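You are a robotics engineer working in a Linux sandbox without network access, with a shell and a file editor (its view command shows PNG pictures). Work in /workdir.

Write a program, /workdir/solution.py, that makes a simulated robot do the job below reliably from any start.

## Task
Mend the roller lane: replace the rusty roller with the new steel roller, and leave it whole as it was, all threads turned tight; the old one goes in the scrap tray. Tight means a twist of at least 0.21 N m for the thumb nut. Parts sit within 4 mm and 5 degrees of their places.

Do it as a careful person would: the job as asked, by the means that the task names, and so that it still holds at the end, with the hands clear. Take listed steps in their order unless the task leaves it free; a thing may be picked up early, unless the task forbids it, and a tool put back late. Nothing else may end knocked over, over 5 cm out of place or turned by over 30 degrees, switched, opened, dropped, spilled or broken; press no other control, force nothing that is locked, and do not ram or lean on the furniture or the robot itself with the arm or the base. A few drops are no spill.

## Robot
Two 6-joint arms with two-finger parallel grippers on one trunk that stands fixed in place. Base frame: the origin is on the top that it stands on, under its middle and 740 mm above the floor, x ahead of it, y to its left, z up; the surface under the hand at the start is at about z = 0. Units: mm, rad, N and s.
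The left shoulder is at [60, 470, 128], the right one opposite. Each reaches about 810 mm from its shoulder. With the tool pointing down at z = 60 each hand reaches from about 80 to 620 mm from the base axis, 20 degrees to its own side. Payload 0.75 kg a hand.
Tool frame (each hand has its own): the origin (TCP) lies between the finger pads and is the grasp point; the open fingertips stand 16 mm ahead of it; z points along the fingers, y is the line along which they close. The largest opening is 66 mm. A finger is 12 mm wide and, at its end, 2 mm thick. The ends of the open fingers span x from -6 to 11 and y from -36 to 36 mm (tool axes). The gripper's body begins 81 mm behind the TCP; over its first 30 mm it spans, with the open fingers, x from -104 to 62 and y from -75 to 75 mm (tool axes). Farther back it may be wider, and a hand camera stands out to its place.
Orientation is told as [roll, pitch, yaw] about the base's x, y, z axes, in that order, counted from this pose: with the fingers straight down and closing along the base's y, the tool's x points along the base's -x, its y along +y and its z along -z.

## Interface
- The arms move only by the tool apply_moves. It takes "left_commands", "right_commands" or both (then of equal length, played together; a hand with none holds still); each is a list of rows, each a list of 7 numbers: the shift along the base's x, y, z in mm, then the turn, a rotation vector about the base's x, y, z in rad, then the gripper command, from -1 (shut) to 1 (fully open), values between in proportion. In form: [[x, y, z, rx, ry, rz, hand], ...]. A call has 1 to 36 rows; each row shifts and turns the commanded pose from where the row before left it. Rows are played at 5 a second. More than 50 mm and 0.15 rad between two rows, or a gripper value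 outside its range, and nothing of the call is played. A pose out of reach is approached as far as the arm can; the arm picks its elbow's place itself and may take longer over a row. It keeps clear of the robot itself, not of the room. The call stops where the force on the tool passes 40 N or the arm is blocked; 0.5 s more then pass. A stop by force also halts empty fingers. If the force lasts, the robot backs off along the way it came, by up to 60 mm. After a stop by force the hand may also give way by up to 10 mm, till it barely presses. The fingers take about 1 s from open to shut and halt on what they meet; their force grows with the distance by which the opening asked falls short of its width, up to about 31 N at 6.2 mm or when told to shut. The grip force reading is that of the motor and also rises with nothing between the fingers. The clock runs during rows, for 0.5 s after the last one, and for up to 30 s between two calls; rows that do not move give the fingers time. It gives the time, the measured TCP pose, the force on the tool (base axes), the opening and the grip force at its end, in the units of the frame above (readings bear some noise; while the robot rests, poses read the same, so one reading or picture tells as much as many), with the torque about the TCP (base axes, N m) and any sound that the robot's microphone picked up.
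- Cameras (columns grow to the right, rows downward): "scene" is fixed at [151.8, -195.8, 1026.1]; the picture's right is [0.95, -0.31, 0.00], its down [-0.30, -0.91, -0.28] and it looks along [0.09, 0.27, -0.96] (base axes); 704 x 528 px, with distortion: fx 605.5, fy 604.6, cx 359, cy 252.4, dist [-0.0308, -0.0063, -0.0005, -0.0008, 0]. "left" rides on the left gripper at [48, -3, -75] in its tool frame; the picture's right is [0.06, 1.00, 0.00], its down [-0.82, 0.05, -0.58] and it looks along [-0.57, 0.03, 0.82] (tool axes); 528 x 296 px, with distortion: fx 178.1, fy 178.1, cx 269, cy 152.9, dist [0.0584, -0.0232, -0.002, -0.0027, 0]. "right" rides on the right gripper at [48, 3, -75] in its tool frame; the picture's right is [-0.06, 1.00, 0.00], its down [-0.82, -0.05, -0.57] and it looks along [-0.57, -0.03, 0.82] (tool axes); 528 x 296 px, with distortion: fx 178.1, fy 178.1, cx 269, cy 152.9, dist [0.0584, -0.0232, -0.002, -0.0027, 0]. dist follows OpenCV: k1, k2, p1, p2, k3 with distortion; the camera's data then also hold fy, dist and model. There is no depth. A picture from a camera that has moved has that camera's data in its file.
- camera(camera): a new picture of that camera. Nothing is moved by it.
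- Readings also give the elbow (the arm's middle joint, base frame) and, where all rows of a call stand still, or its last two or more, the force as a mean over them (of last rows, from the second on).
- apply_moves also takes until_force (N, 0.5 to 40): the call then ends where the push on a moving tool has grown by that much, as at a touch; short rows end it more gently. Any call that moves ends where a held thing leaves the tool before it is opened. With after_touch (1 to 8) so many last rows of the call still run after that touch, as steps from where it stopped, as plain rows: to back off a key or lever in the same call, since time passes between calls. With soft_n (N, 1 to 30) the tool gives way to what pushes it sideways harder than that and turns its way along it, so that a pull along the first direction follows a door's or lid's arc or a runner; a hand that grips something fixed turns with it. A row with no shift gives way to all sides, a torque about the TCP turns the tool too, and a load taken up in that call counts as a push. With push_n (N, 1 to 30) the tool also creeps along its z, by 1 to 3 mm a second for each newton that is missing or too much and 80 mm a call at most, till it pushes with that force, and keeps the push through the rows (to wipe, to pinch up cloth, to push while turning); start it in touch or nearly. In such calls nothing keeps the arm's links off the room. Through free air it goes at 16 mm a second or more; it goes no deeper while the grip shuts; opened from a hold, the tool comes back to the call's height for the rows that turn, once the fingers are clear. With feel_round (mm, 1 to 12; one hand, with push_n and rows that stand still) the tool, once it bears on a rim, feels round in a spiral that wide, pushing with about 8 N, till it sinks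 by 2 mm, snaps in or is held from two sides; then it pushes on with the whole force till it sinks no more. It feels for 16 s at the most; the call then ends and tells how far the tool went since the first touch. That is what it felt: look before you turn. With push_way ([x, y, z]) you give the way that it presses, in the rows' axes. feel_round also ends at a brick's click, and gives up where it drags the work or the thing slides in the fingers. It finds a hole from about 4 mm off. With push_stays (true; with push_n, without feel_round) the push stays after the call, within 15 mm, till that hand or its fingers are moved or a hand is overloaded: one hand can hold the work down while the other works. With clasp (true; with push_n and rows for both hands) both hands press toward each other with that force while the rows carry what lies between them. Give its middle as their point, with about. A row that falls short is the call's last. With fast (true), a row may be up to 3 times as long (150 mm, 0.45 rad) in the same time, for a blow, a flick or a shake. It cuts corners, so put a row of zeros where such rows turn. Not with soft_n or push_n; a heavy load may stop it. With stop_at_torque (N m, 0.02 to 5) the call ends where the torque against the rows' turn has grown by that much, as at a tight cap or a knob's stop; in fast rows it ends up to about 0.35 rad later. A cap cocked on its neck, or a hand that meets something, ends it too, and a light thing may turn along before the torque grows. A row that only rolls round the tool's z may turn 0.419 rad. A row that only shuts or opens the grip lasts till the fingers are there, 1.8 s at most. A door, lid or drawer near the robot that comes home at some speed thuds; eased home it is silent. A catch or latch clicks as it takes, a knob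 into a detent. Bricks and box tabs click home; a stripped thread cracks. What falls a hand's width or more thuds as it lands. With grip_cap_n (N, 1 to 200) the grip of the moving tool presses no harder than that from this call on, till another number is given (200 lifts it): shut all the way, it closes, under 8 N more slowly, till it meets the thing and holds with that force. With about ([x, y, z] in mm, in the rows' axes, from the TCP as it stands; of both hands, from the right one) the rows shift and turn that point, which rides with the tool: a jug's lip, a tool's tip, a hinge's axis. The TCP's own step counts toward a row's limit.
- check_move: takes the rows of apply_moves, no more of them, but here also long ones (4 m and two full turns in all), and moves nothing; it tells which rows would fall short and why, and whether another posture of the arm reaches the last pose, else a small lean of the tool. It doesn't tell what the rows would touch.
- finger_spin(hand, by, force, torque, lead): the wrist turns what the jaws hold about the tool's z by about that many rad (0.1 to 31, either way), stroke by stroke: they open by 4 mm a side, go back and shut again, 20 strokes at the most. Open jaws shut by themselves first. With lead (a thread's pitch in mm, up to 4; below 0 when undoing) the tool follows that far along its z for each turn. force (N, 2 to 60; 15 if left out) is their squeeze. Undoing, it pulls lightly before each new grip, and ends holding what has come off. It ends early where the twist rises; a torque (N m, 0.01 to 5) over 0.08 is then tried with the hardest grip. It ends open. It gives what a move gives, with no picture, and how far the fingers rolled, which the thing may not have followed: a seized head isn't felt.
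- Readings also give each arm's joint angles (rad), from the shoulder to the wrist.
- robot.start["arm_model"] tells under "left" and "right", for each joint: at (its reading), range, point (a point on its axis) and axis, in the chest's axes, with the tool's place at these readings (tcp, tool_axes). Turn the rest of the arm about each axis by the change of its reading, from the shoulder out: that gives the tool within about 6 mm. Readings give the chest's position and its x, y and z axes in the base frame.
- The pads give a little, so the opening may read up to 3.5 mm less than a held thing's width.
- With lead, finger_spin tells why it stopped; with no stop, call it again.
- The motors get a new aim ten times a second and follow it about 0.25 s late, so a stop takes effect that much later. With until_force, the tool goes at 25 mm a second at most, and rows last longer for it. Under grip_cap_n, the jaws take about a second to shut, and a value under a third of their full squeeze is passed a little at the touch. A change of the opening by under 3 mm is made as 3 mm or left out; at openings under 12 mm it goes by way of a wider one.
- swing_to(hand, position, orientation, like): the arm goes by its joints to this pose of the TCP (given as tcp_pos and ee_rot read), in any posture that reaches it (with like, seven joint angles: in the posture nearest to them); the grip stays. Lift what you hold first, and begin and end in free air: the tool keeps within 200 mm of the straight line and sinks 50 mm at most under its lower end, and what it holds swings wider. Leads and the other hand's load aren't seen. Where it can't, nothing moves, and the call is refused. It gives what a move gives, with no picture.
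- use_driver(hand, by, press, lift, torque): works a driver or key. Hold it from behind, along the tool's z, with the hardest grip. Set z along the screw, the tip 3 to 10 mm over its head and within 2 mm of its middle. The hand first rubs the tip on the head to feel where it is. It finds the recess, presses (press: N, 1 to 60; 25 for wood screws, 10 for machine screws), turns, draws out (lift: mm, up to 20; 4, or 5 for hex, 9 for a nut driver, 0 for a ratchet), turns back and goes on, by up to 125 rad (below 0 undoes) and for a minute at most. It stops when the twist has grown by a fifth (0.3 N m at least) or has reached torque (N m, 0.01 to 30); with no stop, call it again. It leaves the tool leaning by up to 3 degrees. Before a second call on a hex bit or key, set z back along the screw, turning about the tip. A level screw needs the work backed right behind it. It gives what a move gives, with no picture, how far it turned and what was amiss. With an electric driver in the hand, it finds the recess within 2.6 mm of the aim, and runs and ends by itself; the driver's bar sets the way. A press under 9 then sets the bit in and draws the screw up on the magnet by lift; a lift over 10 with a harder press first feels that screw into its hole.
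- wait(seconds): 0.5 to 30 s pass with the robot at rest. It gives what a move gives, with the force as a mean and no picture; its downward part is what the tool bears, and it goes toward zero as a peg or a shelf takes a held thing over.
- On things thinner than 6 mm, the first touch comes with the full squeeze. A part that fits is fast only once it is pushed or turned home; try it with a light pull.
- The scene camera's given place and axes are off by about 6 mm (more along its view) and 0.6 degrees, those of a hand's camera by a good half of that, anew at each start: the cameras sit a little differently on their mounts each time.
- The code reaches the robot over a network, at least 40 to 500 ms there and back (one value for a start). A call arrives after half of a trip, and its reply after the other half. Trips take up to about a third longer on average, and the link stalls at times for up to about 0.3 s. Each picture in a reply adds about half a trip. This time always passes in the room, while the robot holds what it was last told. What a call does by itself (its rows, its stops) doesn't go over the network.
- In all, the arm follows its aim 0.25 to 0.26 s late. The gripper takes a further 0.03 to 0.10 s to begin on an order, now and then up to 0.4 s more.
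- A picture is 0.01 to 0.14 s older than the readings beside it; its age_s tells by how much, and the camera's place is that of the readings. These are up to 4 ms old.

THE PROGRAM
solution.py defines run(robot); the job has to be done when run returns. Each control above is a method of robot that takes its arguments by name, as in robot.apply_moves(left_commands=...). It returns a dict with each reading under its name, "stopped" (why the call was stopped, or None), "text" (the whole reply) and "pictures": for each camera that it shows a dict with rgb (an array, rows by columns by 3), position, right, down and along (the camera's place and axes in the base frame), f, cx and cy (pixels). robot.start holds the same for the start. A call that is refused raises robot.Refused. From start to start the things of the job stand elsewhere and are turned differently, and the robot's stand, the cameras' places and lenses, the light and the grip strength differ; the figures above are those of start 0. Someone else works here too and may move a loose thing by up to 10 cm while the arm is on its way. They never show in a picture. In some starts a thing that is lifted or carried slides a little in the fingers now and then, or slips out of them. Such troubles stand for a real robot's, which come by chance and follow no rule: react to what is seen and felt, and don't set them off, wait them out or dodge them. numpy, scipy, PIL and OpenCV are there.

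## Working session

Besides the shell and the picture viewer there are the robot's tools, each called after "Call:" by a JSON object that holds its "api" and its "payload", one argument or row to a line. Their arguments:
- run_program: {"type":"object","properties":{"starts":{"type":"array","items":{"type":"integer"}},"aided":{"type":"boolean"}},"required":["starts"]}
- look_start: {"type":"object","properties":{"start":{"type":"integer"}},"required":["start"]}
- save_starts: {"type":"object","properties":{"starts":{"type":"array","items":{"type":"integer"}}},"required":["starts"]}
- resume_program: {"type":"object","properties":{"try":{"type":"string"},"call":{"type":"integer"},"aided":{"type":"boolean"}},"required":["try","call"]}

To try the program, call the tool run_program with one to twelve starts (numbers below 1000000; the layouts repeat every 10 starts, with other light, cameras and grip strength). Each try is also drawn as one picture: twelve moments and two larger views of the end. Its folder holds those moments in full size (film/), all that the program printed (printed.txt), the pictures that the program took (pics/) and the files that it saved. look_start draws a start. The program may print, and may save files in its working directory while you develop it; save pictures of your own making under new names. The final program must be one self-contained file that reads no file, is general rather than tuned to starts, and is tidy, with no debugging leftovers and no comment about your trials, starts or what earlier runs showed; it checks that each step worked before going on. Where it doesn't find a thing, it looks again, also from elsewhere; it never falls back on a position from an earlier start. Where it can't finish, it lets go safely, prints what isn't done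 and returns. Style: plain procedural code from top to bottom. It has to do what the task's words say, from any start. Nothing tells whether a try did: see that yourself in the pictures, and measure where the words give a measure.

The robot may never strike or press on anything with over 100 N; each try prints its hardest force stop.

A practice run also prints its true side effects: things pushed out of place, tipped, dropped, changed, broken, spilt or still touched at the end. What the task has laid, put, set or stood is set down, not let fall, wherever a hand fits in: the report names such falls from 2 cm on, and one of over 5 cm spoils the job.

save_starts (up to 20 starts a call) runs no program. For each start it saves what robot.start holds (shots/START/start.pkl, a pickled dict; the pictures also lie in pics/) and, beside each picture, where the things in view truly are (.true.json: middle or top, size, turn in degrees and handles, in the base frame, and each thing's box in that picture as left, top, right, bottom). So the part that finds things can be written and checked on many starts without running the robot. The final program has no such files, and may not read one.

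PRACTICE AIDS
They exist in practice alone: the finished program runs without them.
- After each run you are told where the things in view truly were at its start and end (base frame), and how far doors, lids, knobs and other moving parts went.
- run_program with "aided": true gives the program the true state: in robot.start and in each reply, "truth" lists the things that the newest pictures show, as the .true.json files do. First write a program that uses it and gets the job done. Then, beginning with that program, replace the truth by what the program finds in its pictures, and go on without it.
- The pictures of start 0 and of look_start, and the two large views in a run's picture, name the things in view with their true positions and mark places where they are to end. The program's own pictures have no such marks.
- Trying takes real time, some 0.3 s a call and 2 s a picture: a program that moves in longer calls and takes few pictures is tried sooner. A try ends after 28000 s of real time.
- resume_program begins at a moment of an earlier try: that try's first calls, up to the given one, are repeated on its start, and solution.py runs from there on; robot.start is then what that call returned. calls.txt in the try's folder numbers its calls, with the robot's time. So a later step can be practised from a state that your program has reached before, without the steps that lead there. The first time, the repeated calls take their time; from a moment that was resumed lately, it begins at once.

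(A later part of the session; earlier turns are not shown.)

```bash
cd /workdir; cat src/d_fingers.py src/e_arm.py
```

```text
# ---------------------------------------------------------------- the hand cameras

def finger_corners(opening, side):
    """A finger's outline in the tool's frame: near edge, the two corners of the tip, far edge."""
    corners = np.array([[15.27, 17.33, -19.1], [8.83, 0.18, 15.9], [-1.16, -0.1, 15.08], [-15.96, 4.06, -24.92]])
    return (corners + [0, opening / 2, 0]) * [1, side, 1]


def hide_fingers(view, mount, opening):
    mask = np.zeros(view["free"].shape, np.uint8)
    for side in (-1, 1):
        a, b, c, d = finger_corners(opening, side)
        path = np.array([a + [0, 150 * side, 0], a, b, c, d, c + 1.8 * (d - c)])
        dense = np.vstack([np.linspace(p, q, 12) for p, q in zip(path, path[1:])])
        edge = project(view, apply(inv(mount), dense))
        out = view["c"][0] + 900 * side
        rim = np.vstack([[out, edge[0, 1]], edge, [edge[-1, 0], 900], [out, 900]])
        cv2.fillPoly(mask, [np.round(rim).astype(np.int32)], 1)
    view["free"] = cv2.dilate(mask, np.ones((3, 3), np.uint8)) == 0


def hide_body(view, body, T):
    seen = apply(T, body["points"])
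    hull = cv2.convexHull(np.round(project(view, seen[seen[:, 2] > 20])).astype(np.int32))
    mask = cv2.fillConvexPoly(np.zeros(view["free"].shape, np.uint8), hull, 1)
    view["free"] &= cv2.dilate(mask, np.ones((3, 3), np.uint8)) == 0


def fit_mount(view, opening, nominal):
    """The camera's true pose in the tool's frame, from the fingers' outlines in its picture."""
    spread = np.array([3, 2.5, 4, 0.004, 0.004, 0.004])
    points, tangents = [], []
    for side in (-1, 1):
        corners = finger_corners(opening, side)
        for k, shares in enumerate((np.linspace(0.1, 0.92, 14), np.linspace(0.25, 0.75, 6), np.linspace(0.08, 0.95, 14))):
            points.append(corners[k] + np.outer(shares, corners[k + 1] - corners[k]))
            tangents.append(np.tile(side * (corners[k + 1] - corners[k]), (len(shares), 1)))
    points, tangents = np.vstack(points), np.vstack(tangents)
    rows = np.arange(len(points))

    def mount(values):
        return pose(values[:3]) @ nominal @ pose(turn=values[3:])

    x = np.zeros(6)
    for reach in (20, 14, 9, 5, 3, 3):
        pixels = project(view, apply(inv(mount(x)), points))
        way = project(view, apply(inv(mount(x)), points + 0.01 * tangents)) - pixels
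        normals = way[:, ::-1] * [-1, 1] / norm(way, axis=1, keepdims=True)
        steps = np.arange(-reach - 1, reach + 1.01, 0.5)
        red = sample(view["rgb"][:, :, 0], pixels[:, None] + steps[:, None] * normals[:, None])
        rise = red[:, 4:] - red[:, :-4]
        best = np.clip((rise / (red[:, 4:] + red[:, :-4] + 30) * (red[:, :-4] < 80)).argmax(1), 1, rise.shape[1] - 2)
        for _ in range(2):
            best = np.clip(best + np.argmax([rise[rows, best + k] for k in (-1, 0, 1)], 0) - 1, 1, rise.shape[1] - 2)
        goal = (pixels * normals).sum(1) + steps[best + 2] + 0.5 * summit(rise, best)

        def misses(values):
            return (project(view, apply(inv(mount(values)), points)) * normals).sum(1) - goal

        x, _ = refine(misses, x, 2.0 * (rise[rows, best] > 15), np.diag(spread ** -2), reach)
    return mount(x)


# ---------------------------------------------------------------- the arms
# An arm is a dict. Its joints stick within a dead band round their aim, and its true pose differs from the read
# one by an error that is learnt from the hand camera: joint offsets, a shift of the whole arm and a local rest.

JOINTS = [0, 1, 3, 4, 5, 6]
DEAD_BAND = np.array([4.5, 7.0, 5.0, 2.0, 2.2, 2.5]) / 1000
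JOINT_STEP = np.array([1.0, 1.5, 1.5, 2.0, 2.0, 2.0]) / 1000
LOCAL_ERROR = np.array([1.2, 1.2, 1.2, 0.007, 0.007, 0.007])
FULL_OPENING = 66.0
TOUCH = 6.0
POINT_DOWN = pose(turn=(0, np.pi, 0))


def make_arm(robot, hand):
    start = robot.start
    model = start["arm_model"][hand]
    chest = pose(start["chest position"])
    home = pose(apply(chest, model["tcp"]))
    home[:3, :3] = Rotation.from_matrix(np.array(model["tool_axes"]).T).as_matrix()
    axes = np.array(model["axis"])[JOINTS]
    spread = np.r_[np.array([1.5, 1.5, 1.5, 3, 3, 3]) * DEG, 11, 11, 4, np.array([0.4, 0.4, 1.5]) * DEG, LOCAL_ERROR]
    arm = {"robot": robot, "hand": hand, "home": home, "at": np.array(model["at"])[JOINTS],
           "axes": axes / norm(axes, axis=1, keepdims=True), "points": apply(chest, model["point"])[JOINTS],
           "range": np.array(model["range"])[JOINTS], "grip": 1.0, "held": None, "lead": np.zeros(6), "friction": [0.15],
           "error": np.zeros(18), "cov": np.diag(spread ** 2)}
    note(arm, start)
    arm["aim"], arm["passed"], arm["command"] = arm["q"], arm["q"], None
    arm["seen_from"], arm["shoulder"] = read_pose(arm), arm["points"][0, :2]
    view = make_view(start["pictures"][hand])
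    arm["mount"] = fit_mount(view, reading(arm, "opening"), inv(read_pose(arm)) @ view["T"])
    return arm


def reading(arm, name):
    return np.array(arm["reply"][arm["hand"] + "_" + name], float)


def read_pose(arm):
    T = pose(reading(arm, "tcp_pos"))
    T[:3, :3] = Rotation.from_euler("xyz", reading(arm, "ee_rot")).as_matrix()
    return T @ POINT_DOWN


def note(arm, reply):
    """Takes in a reply. The tool's pose is read more finely than the joints, so it refines them."""
    arm["reply"] = reply
    q = reading(arm, "joint angles")[JOINTS]
    T, J = forward(arm, q)
    arm["q"] = q + np.clip(np.linalg.lstsq(J, gap(read_pose(arm), T), rcond=None)[0], -0.004, 0.004)


def forward(arm, q):
    """The tool's pose as read at these joint angles, and its Jacobian."""
    T = np.eye(4)
    axes, points = np.zeros((6, 3)), np.zeros((6, 3))
    for k in range(6):
        axes[k], points[k] = T[:3, :3] @ arm["axes"][k], apply(T, arm["points"][k])
        step = pose(turn=arm["axes"][k] * (q[k] - arm["at"][k]))
        step[:3, 3] = arm["points"][k] - step[:3, :3] @ arm["points"][k]
        T = T @ step
    T = T @ arm["home"]
    return T, np.c_[np.cross(axes, T[:3, 3] - points), axes].T


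def shift_terms(lever):
    """What a small shift and turn about a point do to a pose that lies at this lever from it."""
    terms = np.eye(6)
    terms[:3, 3:] = np.cross(np.eye(3), lever).T
    return terms


def error_terms(T, J):
    return np.c_[J, shift_terms(T[:3, 3] - [300, 0, 0]), np.eye(6)]


def true_forward(arm, q):
    T, J = forward(arm, q)
    return nudged(T, error_terms(T, J) @ arm["error"]), J


def where(arm):
    """The best estimate of the tool's true pose."""
    return true_forward(arm, arm["q"])[0]


def solve(arm, goal, q):
    """The joint angles near q that truly put the tool at the goal, or None."""
    for _ in range(30):
        T, J = true_forward(arm, q)
        miss = gap(goal, T)
        if norm(miss[:3]) < 0.02 and norm(miss[3:]) < 1e-4:
            return q
        step = np.linalg.lstsq(J, miss, rcond=None)[0]
        q = q + step * min(1, 0.4 / np.abs(step).max())
    return None


def posture(arm, goal):
    """The joint angles of the usual posture for a pose, or None if it is out of reach."""
    reach = goal[:2, 3] - arm["shoulder"]
    if not 170 < norm(reach) < 700:
        return None
    q = np.array([np.arctan2(reach[1], reach[0]) * arm["axes"][0, 2], 0.1, 1.5, 0.0, 1.5, 0.0])
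    T, J = forward(arm, q)
    turn = T[:3, :3].T @ goal[:3, 0]
    q[5] = np.arctan2(turn[1], turn[0]) * np.sign(J[3:, 5] @ T[:3, 2])
    q = solve(arm, goal, q)
    if q is None:
        return None
    q[5] = wrap(q[5])
    inside = (q > arm["range"][:, 0] + 0.05) & (q < arm["range"][:, 1] - 0.05)
    return q if inside.all() and q[2] > 0.4 and q[4] > 0.3 else None


def send(arm, steps, **options):
    """Plays steps of the tool. Returns why the arm stopped early, or None."""
    rows = [[float(value) for value in step] + [arm["grip"]] for step in steps]
    for step in steps if arm["command"] is not None else []:
        arm["command"] = pose(turn=step[3:]) @ arm["command"]
    for first in range(0, len(rows), 36):
        note(arm, arm["robot"].apply_moves(**{arm["hand"] + "_commands": rows[first:first + 36]}, **options))
        if arm["reply"]["stopped"]:
            arm["aim"], arm["passed"], arm["lead"] = arm["q"], arm["q"], np.zeros(6)
            if "stop_at_torque" not in options or "measured" in arm["reply"]["stopped"]:
                arm["command"] = None
            break
    if arm["held"] and reading(arm, "opening") < 0.6 * arm["held"]["width"]:
        raise Trouble(f"the {arm['held']['name']} slipped out of the fingers")
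    return arm["reply"]["stopped"]


def follow(arm, path, free=True):
    """Leads the joints along a path of angles, each aim set ahead by the dead band.

    In free air the joints rest one dead band behind their aim, which tells anew where that aim is.
    """
    if free:
        arm["aim"], arm["passed"] = arm["q"] + arm["lead"], arm["q"]
    steps, before = [], forward(arm, arm["aim"])[0]
    for q in path:
        moving = np.abs(q - arm["passed"]) > JOINT_STEP
        arm["lead"] = np.where(moving, np.sign(q - arm["passed"]) * DEAD_BAND, arm["lead"])
        arm["passed"] = np.where(moving, q, arm["passed"])
        arm["aim"] = q + arm["lead"]
        T = forward(arm, arm["aim"])[0]
        step = gap(T, before)
        parts = int(max(norm(step[:3]) / 48, norm(step[3:]) / 0.145)) + 1
        steps += [step / parts] * parts
        before = T
    stopped = send(arm, steps)
    if stopped:
        raise Trouble(f"the {arm['hand']} arm was stopped: {stopped}")


def line(arm, goal, step=15.0, free=True):
    """Moves the tool straight to a pose near by."""
    start, q, path = where(arm), arm["q"], []
    way = gap(goal, start)
    count = int(max(norm(way[:3]) / step, norm(way[3:]) / 0.1)) + 1
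    for k in range(1, count + 1):
        q = solve(arm, nudged(start, way * k / count), q)
        if q is None:
            raise Trouble(f"a pose is out of the {arm['hand']} arm's reach")
        path.append(q)
    follow(arm, path, free)


def route(arm, first, last):
    """Joint angles along a swing that does not sag on its way, and begins and ends gently."""
    low, high = (true_forward(arm, q)[0][2, 3] for q in (first, last))
    count = int(np.max(np.abs(last - first) / [0.07, 0.1, 0.1, 0.12, 0.12, 0.14])) + 2
    path = []
    for share in (1 - np.cos(np.linspace(0, np.pi, count + 1)[1:])) / 2:
        q = first + share * (last - first)
        T = true_forward(arm, q)[0]
        level = solve(arm, raised(T, low + share * (high - low) - T[2, 3]), q)
        path.append(q if level is None else level)
    return path


def settle(arm, goal, within=1.5):
    """Corrects the tool's pose in free air."""
    for _ in range(6):
        miss = gap(goal, where(arm))
        if max(norm(miss[:2]), abs(miss[2]), 130 * norm(miss[3:5]), 100 * abs(miss[5])) < within:
            return
        line(arm, nudged(goal, -0.15 * miss))


def trim(arm, goal, within=0.5):
    """Corrects the tool's place and heading more finely, with the joints of the wrist alone."""
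    for _ in range(6):
        miss = gap(goal, where(arm))[[0, 1, 5]]
        if max(norm(miss[:2]), 110 * abs(miss[2])) < within:
            return
        step = np.linalg.solve(forward(arm, arm["q"])[1][[0, 1, 5], 3:], miss)
        follow(arm, [arm["q"] + np.r_[0, 0, 0, np.clip(0.75 * step, -0.012, 0.012)]])


def lower(arm, goal, step=2.5, stiff_wrist=False):
    """Lowers the tool onto a pose in short steps, till it is there or meets something. Returns how far above it ends.

    With a stiff wrist it goes straight down from where it is, which keeps its place best over a short way.
    """
    asked = left = height = where(arm)[2, 3] - goal[2, 3]
    start, slope = arm["q"], np.r_[np.linalg.solve(forward(arm, arm["q"])[1][:3, :3], [0, 0, -1]), 0, 0, 0]
    drag = [3.0]
    while left > 0.7 and left - asked < 12:
        asked -= min(step, left)
        if stiff_wrist:
            follow(arm, [start + slope * (height - asked)], free=False)
        else:
            line(arm, raised(goal, asked), free=False)
        before, left = left, where(arm)[2, 3] - goal[2, 3]
        stalled = before - left < 0.4 * min(step, before)
        if reading(arm, "force")[2] - np.median(drag) > (TOUCH if stalled else 1.7 * TOUCH):
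            break
        if not stalled:
            drag.append(reading(arm, "force")[2])
    return left


def ease(arm):
    """Takes the push off what the tool touches."""
    follow(arm, [arm["q"]], free=False)


def learn_command(arm):
    """Tells the arm a pose outright, in free air. The wrist can turn alone only about the axis that was told."""
    if arm["command"] is None:
        command = read_pose(arm)
        note(arm, arm["robot"].swing_to(hand=arm["hand"], position=list(command[:3, 3] + [0, 0, 8]),
                                        orientation=list(reading(arm, "ee_rot")), like=list(reading(arm, "joint angles"))))
        arm["aim"], arm["passed"], arm["lead"], arm["command"] = arm["q"], arm["q"], np.zeros(6), command


def roll(arm, angle, step=0.4, **options):
    """Turns the wrist alone; a positive angle is anticlockwise, seen from above. Returns why it stopped, or None."""
    T, J = forward(arm, arm["aim"])
    count = int(abs(angle) / step) + 1
    change = -np.eye(6)[5] * np.sign(J[3:, 5] @ T[:3, 2]) * angle
    arm["aim"], arm["passed"] = arm["aim"] + change, arm["passed"] + change
    arm["lead"][5] = np.copysign(DEAD_BAND[5], change[5])
    axis = (T if arm["command"] is None else arm["command"])[:3, 2]
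    return send(arm, [np.r_[0, 0, 0, -axis * angle / count]] * count, **options)


def wrist(arm, q=None):
    """The wrist's angle, anticlockwise as seen from above."""
    T, J = forward(arm, arm["q"] if q is None else q)
    return -(arm["q"] if q is None else q)[5] * np.sign(J[3:, 5] @ T[:3, 2])


def set_grip(arm, opening, **options):
    """Returns the opening that the fingers come to."""
    grip = float(np.clip(2 * opening / FULL_OPENING - 1, -1, 1))
    if grip != arm["grip"]:
        arm["grip"] = grip
        send(arm, [np.zeros(6)], **options)
    return float(reading(arm, "opening"))


def locate(arm, view, thing, doubt, guess=None):
    """Corrects both the arm's error and a thing's pose from a picture. Returns whether the thing was seen there.

    doubt is how far the thing may be off: sideways, in height and in its turn. guess is where it seems to be.
    """
    T, J = forward(arm, arm["q"])
    terms = error_terms(T, J)
    kept = 0.9 * np.exp(-norm(gap(T, arm["seen_from"]) * [1, 1, 1, 60, 60, 60]) / 150)
    fade = np.r_[np.ones(12), np.full(6, kept)]
    error = arm["error"] * fade
    cov = arm["cov"] * np.outer(fade, fade) + np.diag(np.r_[np.zeros(12), LOCAL_ERROR ** 2 * (1 - kept ** 2)])
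    tool = nudged(T, terms @ error)
    own = shift_terms(tool[:3, 3] - thing["at"][:3, 3]) * [doubt[0], doubt[0], doubt[1], 0, 0, doubt[2] * (thing["kind"] != "nut")]
    expected = terms @ cov @ terms.T + own @ own.T
    eye = inv(tool @ arm["mount"])
    blur = np.sqrt(np.trace(expected[:3, :3])) + 150 * np.sqrt(np.trace(expected[3:, 3:]))
    result = fit(view, thing["body"], eye @ (thing["at"] if guess is None else guess), eye @ pose(tool[:3, 3]), expected,
                 reaches=(14, 9, 6, 4, 3) if blur > 14 else (10, 6, 4, 3))
    if result["share"] < thing["share"] or result["count"] < 25:
        return False
    gain = cov @ terms.T @ inv(expected)
    arm["error"] = error + gain @ gap(thing["at"] @ inv(result["T"]) @ inv(arm["mount"]), tool)
    arm["cov"], arm["seen_from"] = cov - gain @ (expected - result["cov"]) @ gain.T, T
    view["T"] = where(arm) @ arm["mount"]
    height = thing["at"][2, 3]
    thing["at"] = levelled(view["T"] @ result["T"])
    if not doubt[1]:
        thing["at"][2, 3] = height
    return True
```

```bash
cd /workdir; cat src/f_bench.py
```

```text
# ---------------------------------------------------------------- the room
# The room is a dict with the arms, the things and two maps: where bare bench has been seen,
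# and where the air has been seen to be open at the height at which parts are carried.

CELL = 5.0
GRID = np.dstack(np.meshgrid(np.arange(-200, 900, CELL), np.arange(-900, 1000, CELL)))
CRUISE, CARRIED = 150.0, 125.0
MATCH = {"lane": 0.05, "tray": 0.4, "roller": 0.25, "bar": 0.25, "nut": 0.25}


def make_room(robot):
    stacks = [[make_nut(side + " thumb nut", flat(0, y, 96)), make_bar(side + " guide rail", 26, YELLOW, flat(0, y, 75)),
               make_bar(side + " keeper bar", 12, GREY, flat(0, y, 56))] for side, y in (("far", SIDE_Y), ("near", -SIDE_Y))]
    rollers = [dict(make_roller("steel roller", STEEL), place=flat(x, 0, AXLE_Z, np.pi / 2)) for x in SLOTS]
    room = {"robot": robot, "arms": [make_arm(robot, hand) for hand in ("left", "right")],
            "lane": make_thing("lane", frame_solids(), kind="lane"),
            "tray": make_thing("scrap tray", [box((0, 0, 0), (230, 100, 35), RED)], kind="tray"),
            "cradle": make_thing("cradle", [box((0, 0, 0), (140, 60, 26), BENCH)], kind="cradle"),
            "spare": make_roller("new roller", STEEL), "stacks": stacks, "rollers": rollers,
            "bare": np.zeros(GRID.shape[:2], bool), "open": np.zeros(GRID.shape[:2], bool)}
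    rebuild(room)
    return room


def parts_of(room):
    return room["stacks"][0] + room["stacks"][1] + room["rollers"] + [room["spare"]]


def rebuild(room):
    """Renews the lane's body from the parts that sit in it."""
    seated = [part for part in parts_of(room) if part["place"] is not None]
    room["lane"]["body"] = make_body(frame_solids() + [s for part in seated for s in placed(part["body"]["solids"], part["place"])])


def position(room, thing):
    return thing["at"] if thing["place"] is None else room["lane"]["at"] @ thing["place"]


def lying_about(room, but=None):
    """The things that are known to stand on the bench."""
    held = [arm["held"] for arm in room["arms"]] + [but]
    return [thing for thing in [room["lane"], room["tray"], room["cradle"]] + parts_of(room)
            if thing["place"] is None and thing["at"] is not None and not any(thing is other for other in held)]


def covered(things, margin):
    mask = np.zeros(GRID.shape[:2], bool)
    for thing in things:
        local = (GRID - thing["at"][:2, 3]) @ thing["at"][:2, :2]
        mask |= (np.abs(local) < thing["half"][:2] + margin).all(2)
    return mask


def map_bench(room, view):
    bench = cv2.medianBlur(np.uint8(view["maps"][BENCH] > 0.5), 7).astype(np.float32)
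    close = norm(GRID - view["T"][:2, 3], axis=2) < 1.5 * view["T"][2, 3]
    for name, height in (("bare", 0.0), ("open", CARRIED)):
        value, shown = from_above(view, bench, GRID, height)
        room[name] |= cv2.morphologyEx(np.uint8((value * shown > 0.5) & close), cv2.MORPH_OPEN, np.ones((5, 5), np.uint8)) > 0


def tall_things(room):
    """Where something may stand higher than parts are carried."""
    unknown = ~(room["open"] | covered(lying_about(room), 25))
    tall = cv2.morphologyEx(np.uint8(unknown), cv2.MORPH_OPEN, np.ones((15, 15), np.uint8)) > 0
    for centre in [np.zeros(2)] + [arm["shoulder"] for arm in room["arms"]]:
        tall |= norm(GRID - centre, axis=2) < 90
    return tall


def on_map(values, points):
    column, row = np.moveaxis(np.round((np.asarray(points)[..., :2] - GRID[0, 0]) / CELL).astype(int), -1, 0)
    return values[np.clip(row, 0, values.shape[0] - 1), np.clip(column, 0, values.shape[1] - 1)]


# ---------------------------------------------------------------- getting about

def intrusion(arm, depth, path):
    """How deep the fingers and what they hold get into a map's obstacles along a path."""
    points = np.array([[0, 0, 0], [30, 30, 0], [30, -30, 0], [-30, 30, 0], [-30, -30, 0]])
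    if arm["held"]:
        points = np.vstack([points, apply(arm["in_hand"], np.outer(np.linspace(-1.1, 1.1, 9), [arm["held"]["half"][0], 0, 0]))])
    return max(on_map(depth, apply(true_forward(arm, q)[0], points)).max() for q in path)


def tucked(arm, T, q):
    """The joint angles that draw a pose in toward the shoulder, with the wrist as at q."""
    out = T[:2, 3] - arm["shoulder"]
    inner = posture(arm, flat(*(arm["shoulder"] + 290 * out / norm(out)), max(T[2, 3], 190)) @ POINT_DOWN)
    return np.r_[inner[:5], q[5]]


def backed(T, height):
    """A tool's pose drawn back along its own axis to a height."""
    return T @ pose((0, 0, (height - T[2, 3]) / T[2, 2]))


def rise(arm):
    if where(arm)[2, 3] < CRUISE - 8:
        line(arm, backed(where(arm), CRUISE), 12)


def travel(room, arm, goal):
    """Rises to the cruising height and swings to a pose, round tall things if need be."""
    rise(arm)
    first, last = arm["q"], posture(arm, goal)
    if last is None:
        raise Trouble(f"a place is out of the {arm['hand']} arm's reach")
    depth = depth_in(tall_things(room), CELL)
    path = route(arm, first, last)
    if intrusion(arm, depth, path) > intrusion(arm, depth, [first, last]) + 10:
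        stops = [first, tucked(arm, where(arm), first), tucked(arm, goal, last), last]
        detour = [q for a, b in zip(stops, stops[1:]) for q in route(arm, a, b)]
        path = min(path, detour, key=lambda way: intrusion(arm, depth, way))
    follow(arm, path)


def facing(arm, bearing, radius, height):
    """The pose at this bearing and distance from the shoulder from which the camera looks outward."""
    return flat(*arm["shoulder"], height, bearing * np.sign(arm["shoulder"][1])) @ pose((radius, 0, 0)) @ POINT_DOWN


def rest(room, arm):
    goal = facing(arm, 80 * DEG, 260, np.clip(where(arm)[2, 3], 240, 300))
    if norm(gap(goal, where(arm))[:3]) > 40:
        travel(room, arm, goal)


def vantages(room, arm, at):
    """Poses from which the hand camera sees a thing well: across it from above, then aslant."""
    out = at[:2, 3] - arm["shoulder"]
    bearing = np.arctan2(out[1], out[0])
    across = bearing + wrap(yaw_of(at) + np.pi / 2 - bearing, np.pi)
    depth = depth_in(tall_things(room), CELL)
    poses = []
    for yaw, distance in ((across, 25), (bearing + 1, 90), (bearing - 1, 90), (bearing, 140)):
        stand = out - distance * np.array([np.cos(yaw), np.sin(yaw)])
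        stand *= np.clip(norm(stand), 200, 515) / norm(stand)
        T = flat(*(arm["shoulder"] + stand), 200, yaw) @ POINT_DOWN
        if posture(arm, T) is not None:
            poses.append(T)
    return sorted(poses, key=lambda T: on_map(depth, T[:3, 3]) > 30)


# ---------------------------------------------------------------- finding things

def check_hold(room, arm, view):
    """Measures how the part sits in the fingers."""
    part, eye = arm["held"], inv(arm["mount"])
    behind = [(thing["body"], inv(view["T"]) @ thing["at"]) for thing in lying_about(room)]
    spread = {"nut": [2, 0.7, 2, 0.02, 0.05, 1e-4], "roller": [3, 0.7, 2, 1e-4, 0.07, 0.012], "bar": [3, 0.7, 3, 0.017, 0.07, 0.012]}
    pivot = eye @ pose(arm["in_hand"][:3, 3])
    result = fit(view, part["body"], eye @ arm["in_hand"], pivot, spread[part["kind"]], behind)
    if result["share"] > part["share"]:
        arm["in_hand"] = arm["mount"] @ result["T"]
    return result["share"] > part["share"]


def take_view(room, arm):
    """A hand's picture. What the hand holds is measured in it, and then left out like the fingers."""
    view = make_view(arm["robot"].camera(camera=arm["hand"])["pictures"][arm["hand"]])
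    view["T"] = where(arm) @ arm["mount"]
    hide_fingers(view, arm["mount"], float(reading(arm, "opening")))
    if arm["held"]:
        check_hold(room, arm, view)
        hide_body(view, arm["held"]["body"], inv(arm["mount"]) @ arm["in_hand"])
    return view


def turns_of(thing):
    return [0.0] if thing["kind"] == "nut" else np.arange(-90, 90, 4) * DEG


def spot_in(room, view, thing, near, radius):
    """Where a thing seems to be in a picture, within the arms' reach and not in some other thing's place. Or None."""
    barred = covered([other for other in lying_about(room, thing) if other["kind"] in ("lane", "tray", thing["kind"])], 10)
    barred |= np.all([norm(GRID - arm["shoulder"], axis=2) > 630 for arm in room["arms"]], 0)
    at, score = search(view, thing, near, radius, turns_of(thing), lambda places: on_map(barred, places))
    return at if score > MATCH[thing["kind"]] else None


def sight(room, arm, view, thing):
    """Searches a hand's picture for a thing near where it was, and learns its pose. Returns whether it is there."""
    guess = spot_in(room, view, thing, thing["at"], 140)
    if guess is None:
        return False
    moved = np.abs(gap(guess, thing["at"]))
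    if norm(moved[:2]) > 45 or moved[5] > 12 * DEG:
        trial, doubt = dict(thing, at=guess), (15, 0, 0.1)
    else:
        trial, doubt = dict(thing), (max(1.0, 0.3 * norm(moved[:2])), 0, 0.005 + 0.3 * moved[5])
    if not locate(arm, view, trial, doubt, guess):
        return False
    thing["at"] = trial["at"]
    return True


def inspect(room, arm, thing, wanted=1):
    """Looks at a thing from one place after another, till it has been seen so often. Returns whether it was seen."""
    count = 0
    set_grip(arm, 0 if arm["held"] else FULL_OPENING)
    for vantage in vantages(room, arm, thing["at"]):
        travel(room, arm, vantage)
        view = take_view(room, arm)
        if sight(room, arm, view, thing):
            map_bench(room, view)
            count += 1
        if count == wanted:
            break
    return count > 0


def scene_view(room):
    """A picture of the scene camera. Once the lane is known, it tells the camera's true pose."""
    view = make_view(room["robot"].camera(camera="scene")["pictures"]["scene"])
    view["T"] = room.get("scene pose", view["T"])
    return view


def overviews(room):
    """Pictures of the whole bench: from the scene camera with the arms out of its way, then from the hands."""
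    for arm in room["arms"]:
        rest(room, arm)
    yield scene_view(room)
    for arm in room["arms"]:
        for bearing in (-70, -35, 0, 45):
            travel(room, arm, facing(arm, bearing * DEG, 300, 230))
            yield take_view(room, arm)
        rest(room, arm)


def nearest_arm(room, T):
    return min(room["arms"], key=lambda arm: norm(T[:2, 3] - arm["shoulder"]))


def other_arm(room, arm):
    return room["arms"][arm is room["arms"][0]]


def hunt(room, thing, height, yaw=0.0, wanted=1):
    """Looks for a thing all over the bench, and makes sure of it from close by."""
    for view in overviews(room):
        map_bench(room, view)
        thing["at"] = spot_in(room, view, thing, flat(300, 100, height, yaw), 650)
        if thing["at"] is not None:
            arm = nearest_arm(room, thing["at"])
            rest(room, other_arm(room, arm))
            if inspect(room, arm, thing, wanted):
                return
    raise Trouble(f"the {thing['name']} cannot be found")


def rust_on_rollers(room, view):
    """How rusty each of the lane's rollers looks."""
    points = np.array([[(x, y, AXLE_Z + 8) for y in np.linspace(-45, 45, 10)] for x in SLOTS])
    pixels = project(view, apply(inv(view["T"]) @ room["lane"]["at"], points))
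    return (sample(view["maps"][RUST], pixels) * usable(view, pixels)).mean(1)


def find_lane(room):
    """Finds the lane and its rusty roller, which does not show on the model's steel ones."""
    lane = room["lane"]
    for view in overviews(room):
        lane["at"] = spot_in(room, view, lane, flat(300, 100, 0, -np.pi / 2), 650)
        if lane["at"] is None:
            continue
        T = inv(view["T"]) @ lane["at"]
        result = fit(view, lane["body"], T, T, [15, 15, 9, 0.01, 0.01, 0.07], reaches=(8, 5, 4, 3))
        lane["at"] = levelled(view["T"] @ result["T"])
        lane["at"][2, 3] = 0
        view["T"] = lane["at"] @ inv(result["T"])
        rust = rust_on_rollers(room, view)
        if result["share"] > 0.4 and rust.max() > np.sort(rust)[-2] + 0.15:
            if view["free"].all():
                room["scene pose"] = view["T"]
            map_bench(room, view)
            return int(rust.argmax())
    raise Trouble("the lane with its rusty roller cannot be found")


def survey(room):
    """Finds the lane, the tray and the spare, learns the arms' errors on them, and maps the free bench."""
    slot = find_lane(room)
    room["rusty"] = room["rollers"][slot] = dict(make_roller("rusty roller", RUST), place=room["rollers"][slot]["place"])
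    room["spare"]["home"] = room["rusty"]["place"]
    rebuild(room)
    arm = room["worker"] = nearest_arm(room, room["lane"]["at"])
    if not inspect(room, arm, room["lane"], 3):
        hunt(room, room["lane"], 0.0, yaw_of(room["lane"]["at"]), 3)
    for bearing in (-15, 20, 55):
        travel(room, arm, facing(arm, bearing * DEG, 330, 260))
        view = take_view(room, arm)
        locate(arm, view, room["lane"], (0.5, 0, 0.002))
        map_bench(room, view)
    hunt(room, room["tray"], 17.5, wanted=3)
    hunt(room, room["spare"], 30.0)
    room["cradle"]["at"] = room["spare"]["at"]
    rest(room, other_arm(room, arm))


def free_spot(room, part, arms, reserved, margin):
    """A pose on bare bench for a part, that these arms reach, and near to where the part is. Or None."""
    arm, source = arms[0], position(room, part)
    tall = tall_things(room)
    space = depth_in(room["bare"] & ~covered(lying_about(room, part) + reserved, 0), CELL)
    good = (depth_in(~tall, CELL) > 2 * margin) & (depth_in(~covered([room["lane"]], 0), CELL) > 25 + margin)
    for other in arms:
        out = GRID - other["shoulder"]
        past_trunk = np.clip(-out @ other["shoulder"] / (norm(out, axis=2) ** 2 + 1), 0, 1)
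        good &= np.abs(norm(out, axis=2) - 410) < (210 if len(arms) > 1 else 145)
        good &= norm(other["shoulder"] + past_trunk[..., None] * out, axis=2) > 135
    places = GRID[::2, ::2][good[::2, ::2]]
    start = posture(arm, backed(tool_pose(part, source, twist_for(arm, part, source)), CRUISE))
    out, source_out = places - arm["shoulder"], source[:2, 3] - arm["shoulder"]
    swing = np.arctan2(out[:, 1], out[:, 0]) - np.arctan2(source_out[1], source_out[0])
    choices = []
    for yaw in [0.0] if part["kind"] == "nut" else np.arange(0, 360, 10) * DEG:
        along = np.outer(np.linspace(-1, 1, 21) * max(part["half"][0] - part["half"][1] - 10, 0), [np.cos(yaw), np.sin(yaw)])
        clearance = on_map(space, places[:, None] + along).min(1) - part["half"][1]
        cost = norm(places - source[:2, 3], axis=1) + 50 * np.abs(wrap(yaw - yaw_of(source) - swing)) * (part["kind"] == "bar")
        for other in arms:
            cost += 2 * np.maximum(np.abs(norm(places - other["shoulder"], axis=1) - 390) - 80, 0)
        choices += [(cost[k], *places[k], yaw) for k in np.flatnonzero(clearance > margin)]
    depth, best = depth_in(tall, CELL), (np.inf, None)
    for cost, x, y, yaw in sorted(choices)[:900:3]:
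        at = flat(x, y, part["half"][2], yaw)
        if cost > best[0]:
            break
        twists = [twist_for(other, part, at) for other in arms]
        if all(twist is not None for twist in twists):
            loaded = dict(arm, held=part, in_hand=inv(part["hold"] @ POINT_DOWN))
            end = posture(arm, backed(tool_pose(part, at, twists[0]), CRUISE))
            excess = intrusion(loaded, depth, route(arm, start, end)) - intrusion(loaded, depth, [start])
            best = min(best, (cost + 10 * max(excess - 10, 0), at), key=lambda choice: choice[0])
    return best[1]


def share_bench(room, parts, arms):
    """Gives each part a spot of its own, the long ones first, with as much room round it as there is."""
    for margin in (45, 37, 30, 24):
        for part in parts:
            part["spot"] = None
        for part in sorted(parts, key=lambda part: -part["half"][0]):
            reserved = [dict(other, at=other["spot"]) for other in parts_of(room) if other["spot"] is not None]
            part["spot"] = free_spot(room, part, arms, reserved, margin)
            if part["spot"] is None:
                break
        else:
            return
    raise Trouble(f"there is no free place for the {part['name']}")
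```

```bash
cd /workdir; cat src/g_parts.py src/h_nut.py src/y_run.py
```

```text
# ---------------------------------------------------------------- handling parts

def tool_pose(part, at, twist):
    """The tool's pose when it holds a part that is at this pose."""
    return at @ twist @ part["hold"] @ POINT_DOWN


def twist_for(arm, part, at):
    """How to turn the grip about a part's axes of symmetry so that the arm reaches it. None if it cannot."""
    out = at[:2, 3] - arm["shoulder"]
    outward = wrap(np.arctan2(out[1], out[0]) - yaw_of(at))
    yaws = {"nut": [outward], "bar": [0.0, np.pi], "roller": sorted([0.0, np.pi], key=lambda yaw: abs(wrap(yaw - outward)))}
    for lean in np.array([0, 6, -6, 12, -12] if part["kind"] == "roller" else [0]) * DEG:
        for yaw in yaws[part["kind"]]:
            twist = flat(0, 0, 0, yaw) @ pose(turn=(lean, 0, 0))
            T = tool_pose(part, at, twist)
            postures = [posture(arm, T), posture(arm, backed(T, CRUISE + 10))]
            if all(q is not None and abs(q[5]) < 2.7 for q in postures):
                return twist
    return None


def look(room, arm, thing):
    """Corrects the arm and the hold from a picture of a thing. Returns whether the thing is where it should be."""
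    view = take_view(room, arm)
    if thing["place"] is not None or thing["kind"] == "lane":
        return locate(arm, view, room["lane"], (0.5, 0, 0.002))
    return locate(arm, view, thing, (3, 0, 0.02))


def find_again(room, arm, thing):
    """Finds a thing that is not where it was."""
    thing = room["lane"] if thing["place"] is not None else thing
    if not inspect(room, arm, thing):
        hunt(room, thing, thing["half"][2] * (thing["kind"] != "lane"), yaw_of(thing["at"]))


def approach(room, arm, part):
    """Brings the open fingers round a part, looking at it on the way. Returns the tool's pose for the grip."""
    if part["kind"] == "nut":
        rise(arm)
        learn_command(arm)
    for _ in range(4):
        twist = twist_for(arm, part, position(room, part))
        if twist is None:
            raise Trouble(f"the {part['name']} is out of the {arm['hand']} arm's reach")
        travel(room, arm, backed(tool_pose(part, position(room, part), twist), CRUISE))
        set_grip(arm, part["width"] + part["gap"])
        seen = look(room, arm, part)
        for height in (35, 0):
            if seen:
                goal = tool_pose(part, position(room, part), twist) @ pose((0, 0, -height))
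                line(arm, goal, 12)
                seen = look(room, arm, part)
                settle(arm, tool_pose(part, position(room, part), twist) @ pose((0, 0, -height)))
        if seen:
            return tool_pose(part, position(room, part), twist)
        find_again(room, arm, part)
    raise Trouble(f"the {part['name']} cannot be seen from close by")


def grip(room, arm, part):
    """Shuts the fingers on a part, checks its width, and notes how it sits in them."""
    if not -5 < set_grip(arm, 0) - part["width"] < 2.5:
        set_grip(arm, part["width"] + part["gap"])
        raise Trouble(f"the fingers did not get the {part['name']}")
    arm["in_hand"] = inv(where(arm)) @ position(room, part)
    arm["in_hand"][1, 3] = 0
    if part["kind"] != "bar":
        arm["in_hand"][:3, :3] = inv(part["hold"] @ POINT_DOWN)[:3, :3]


def lift(room, arm, part):
    """Draws a gripped part up and out of wherever it sits."""
    part["at"], part["place"], arm["held"] = position(room, part), None, part
    rebuild(room)
    line(arm, where(arm) @ pose((0, 0, -12)), 4)
    line(arm, backed(where(arm), CRUISE), 7)
    take_view(room, arm)


def pick_up(room, arm, part):
    approach(room, arm, part)
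    grip(room, arm, part)
    lift(room, arm, part)


def let_go(room, arm):
    """Opens the fingers round the part, which stays where it is."""
    part = arm["held"]
    ease(arm)
    part["at"], arm["held"] = levelled(where(arm) @ arm["in_hand"]), None
    set_grip(arm, part["width"] + part["gap"])


def held_at(arm, at, twist):
    """The tool's pose that brings the part in its fingers to a pose."""
    return at @ twist @ inv(arm["in_hand"])


def set_down(room, arm, at):
    """Sets the part down, by touch, on a level surface."""
    part = arm["held"]
    twist = twist_for(arm, part, at)
    travel(room, arm, backed(held_at(arm, at, twist), CRUISE))
    take_view(room, arm)
    goal = held_at(arm, at, twist)
    line(arm, raised(goal, 30), 12)
    if lower(arm, raised(goal, -12), 3.0) > 12 + 9:
        room["bare"] &= ~covered([dict(part, at=at)], 10)
        raise Trouble(f"something is in the way of the {part['name']}")
    let_go(room, arm)
    part["at"][2, 3] = at[2, 3]
    line(arm, where(arm) @ pose((0, 0, -35)), 7)
    if not look(room, arm, part):
        find_again(room, arm, part)


def seat(room, arm, depth):
    """Lowers the part into its home in the lane till it is this far above it. Feels round if it meets a rim."""
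    part, lane = arm["held"], room["lane"]
    entry = (SIDE_TOP if part["kind"] == "roller" else STUD_TOP) - (part["home"][2, 3] - part["half"][2])
    for shift in [(0, 0), (0, 0), (1.5, 0), (-1.5, 0), (0, 1.5), (0, -1.5), (3, 0), (-3, 0)]:
        twist = twist_for(arm, part, lane["at"] @ part["home"])
        goal = held_at(arm, lane["at"] @ part["home"], twist)
        if norm(gap(goal, where(arm))[:2]) > 12:
            travel(room, arm, backed(goal, max(CRUISE, goal[2, 3] + entry + 20)))
            if not look(room, arm, lane):
                find_again(room, arm, lane)
                continue
        line(arm, raised(held_at(arm, lane["at"] @ part["home"], twist), entry + 7), 8)
        look(room, arm, lane)
        goal = held_at(arm, lane["at"] @ pose(shift + (0,)) @ part["home"], twist)
        settle(arm, raised(goal, entry + 3.5))
        trim(arm, goal)
        if lower(arm, raised(goal, entry - 4.5), 2.0, stiff_wrist=True) < 1.5 and lower(arm, raised(goal, -4)) < depth + 6.5:
            return
        line(arm, raised(goal, entry + 10), 5, free=False)
    raise Trouble(f"the {part['name']} does not go into its place")


def offset_seen(room, arm, part, play):
    """How far a part in the lane is from its place, in the lane's axes, or None if it does not show there."""
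    view, lane = take_view(room, arm), room["lane"]
    place, part["place"] = part["place"], None
    rebuild(room)
    rest_of_lane, part["place"] = lane["body"], place
    rebuild(room)
    if not locate(arm, view, lane, (0.5, 0, 0.002)):
        return None
    T = inv(view["T"]) @ lane["at"]
    result = fit(view, part["body"], T @ place, T @ pose(place[:3, 3]), [play, play, 4, 0.01, 0.01, 0.01], [(rest_of_lane, T)])
    return result["x"] if result["share"] > part["share"] else None


def put_in_lane(room, arm):
    part = arm["held"]
    seat(room, arm, 0.0)
    let_go(room, arm)
    part["place"] = part["home"]
    rebuild(room)
    line(arm, where(arm) @ pose((0, 0, -40)), 7)
    offset = offset_seen(room, arm, part, 2.0)
    if offset is None or norm(offset[:3]) > 5.5:
        raise Trouble(f"the {part['name']} does not sit in its place")


# ---------------------------------------------------------------- the thumb nuts

STROKE = 2.7
THREAD = 8.0
TIGHT = 0.21


def set_nut_height(room, nut, height):
    nut["place"] = raised(nut["home"], np.clip(height, 0, THREAD))
    rebuild(room)


def nut_height(nut):
    """How far a nut on its stud is above its seat."""
    return nut["place"][2, 3] - nut["home"][2, 3]


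def regrip(room, arm, nut, angle):
    """Opens the fingers, turns the wrist to an angle clear of the rail, looks at the nut and grips it anew."""
    ease(arm)
    set_grip(arm, nut["width"] + nut["gap"])
    line(arm, raised(where(arm), 7 if arm["command"] is not None else 25))
    learn_command(arm)
    roll(arm, angle - wrist(arm))
    offset = offset_seen(room, arm, nut, 0.3)
    if offset is None:
        raise Trouble(f"the {nut['name']} is not on its stud")
    set_nut_height(room, nut, nut_height(nut) + offset[2])
    at = position(room, nut)
    goal = tool_pose(nut, at, flat(0, 0, 0, yaw_of(where(arm) @ POINT_DOWN) - yaw_of(at)))
    settle(arm, goal)
    trim(arm, goal, 0.8)
    grip(room, arm, nut)


def turn_nut(room, arm, nut, angle, step, **options):
    """Turns the gripped nut till the wrist is at an angle. Returns why it stopped short, or None."""
    before = wrist(arm)
    stopped = roll(arm, angle - before, step, **options)
    set_nut_height(room, nut, nut_height(nut) + PITCH * (wrist(arm) - before) / (2 * np.pi))
    if not stopped:
        arm["friction"].append(abs(reading(arm, "ft_torque")[2]))
    return stopped


def comes_off(arm):
    """Pulls lightly. A free nut rises with the hand."""
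    start = where(arm)
    for asked in np.arange(2.5, 13, 2.5):
        line(arm, raised(start, asked), free=False)
        risen = where(arm)[2, 3] - start[2, 3]
        log('pull',asked,risen,brief(arm))
        if risen > 4.5:
            return True
        if asked - risen > 5.5 or reading(arm, "force")[2] < -13:
            break
    ease(arm)
    return False


def unscrew(room, arm, nut):
    approach(room, arm, nut)
    for _ in range(14):
        regrip(room, arm, nut, -STROKE)
        if turn_nut(room, arm, nut, STROKE, 0.4):
            raise Trouble(f"the {nut['name']} does not turn")
        if nut_height(nut) > THREAD - 0.1 and comes_off(arm):
            return lift(room, arm, nut)
    raise Trouble(f"the {nut['name']} does not come off")


def start_nut(room, arm, nut):
    """Sets the held nut on its stud and gives it the first turn under a light push."""
    seat(room, arm, THREAD)
    arm["held"] = None
    set_nut_height(room, nut, THREAD)
    turn_nut(room, arm, nut, -STROKE, 0.2)


def tighten(arm):
    """Turns on in small steps. Returns whether the twist, less the wrist's own friction, came to be well over tight."""
    friction = np.percentile(arm["friction"], 70)
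    twists = []
    while wrist(arm) > -STROKE and (len(twists) < 8 or max(twists) > 0.08):
        roll(arm, -0.05)
        twists.append(reading(arm, "ft_torque")[2] - friction)
        if len(twists) > 2 and min(twists[-2:]) > (1.7 if len(twists) < 30 else 1.35) * TIGHT:
            return True
    return False


def screw_down(room, arm, nut):
    """Runs a nut on its stud down to its seat and tightens it."""
    resisted = False
    for _ in range(20):
        regrip(room, arm, nut, STROKE)
        if resisted and nut_height(nut) < 1.5:
            if tighten(arm):
                return
            resisted = False
            continue
        if nut_height(nut) > THREAD - 1.0:
            lower(arm, raised(where(arm), -3), 1.5)
        resisted = turn_nut(room, arm, nut, -STROKE, 0.3 if nut_height(nut) > 2.2 else 0.12, stop_at_torque=0.12)
    raise Trouble(f"the {nut['name']} does not come tight")


# ---------------------------------------------------------------- the job

def put_on_bench(room, arm, part, arms):
    """Sets the held part down on its spot, or on a new one if something has come too near that."""
    if part["spot"] is None or (covered([dict(part, at=part["spot"])], 15) & covered(lying_about(room), 0)).any():
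        share_bench(room, [part], arms)
    spot, part["spot"] = part["spot"], None
    set_down(room, arm, spot)


def take(room, arm, part):
    """Gets a part into this arm's fingers. What it cannot reach, the other arm brings to the bench between them."""
    other = other_arm(room, arm)
    if arm["held"] is part:
        return
    if other["held"] is not part and twist_for(arm, part, position(room, part)) is None or (
            part["place"] is not None and arm is not room["worker"]):
        rest(room, arm)
        pick_up(room, other, part)
    if other["held"] is part:
        put_on_bench(room, other, part, [other, arm])
    rest(room, other)
    if part["kind"] == "nut" and part["place"] is not None:
        unscrew(room, arm, part)
        return
    if part["kind"] == "roller" and part["place"] is None:
        find_again(room, arm, part)
    pick_up(room, arm, part)


def lay_aside(room, part):
    arm = room["worker"]
    take(room, arm, part)
    put_on_bench(room, arm, part, [arm])


def scrap(room, roller):
    tray = room["tray"]
    arm = nearest_arm(room, tray["at"])
    take(room, arm, roller)
    find_again(room, arm, tray)
    set_down(room, arm, tray["at"] @ flat(0, 0, 2.5))


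def refit(room, part):
    take(room, room["worker"], part)
    put_in_lane(room, room["worker"])


def screw_on(room, nut):
    arm = room["worker"]
    if nut["place"] is None:
        take(room, arm, nut)
        start_nut(room, arm, nut)
    else:
        approach(room, arm, nut)
    screw_down(room, arm, nut)
    free_hand(arm)


def free_hand(arm):
    """Opens a hand that carries nothing a little, and raises it."""
    if not arm["held"]:
        set_grip(arm, float(reading(arm, "opening")) + 12)
    rise(arm)


def persist(room, step, part):
    """Does a step of the job, and after trouble takes it up again from how things then stand."""
    for tries_left in range(4, -1, -1):
        try:
            return step(room, part)
        except (Trouble, room["robot"].Refused) as trouble:
            if not tries_left or "slipped" in str(trouble):
                raise
            print(f"Trying again: {trouble}.")
            for arm in room["arms"]:
                free_hand(arm)


def mend(room):
    survey(room)
    worker, stacks = room["worker"], room["stacks"]
    share_bench(room, [room["rusty"]], [worker, other_arm(room, worker)])
    share_bench(room, stacks[0] + stacks[1], [worker])
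    steps = [(lay_aside, part) for stack in stacks for part in stack]
    steps += [(scrap, room["rusty"]), (refit, room["spare"])]
    steps += [(refit, bar) for stack in stacks for bar in stack[:0:-1]] + [(screw_on, stack[0]) for stack in stacks]
    for step, part in steps:
        persist(room, step, part)
    for arm in room["arms"]:
        rest(room, arm)
```

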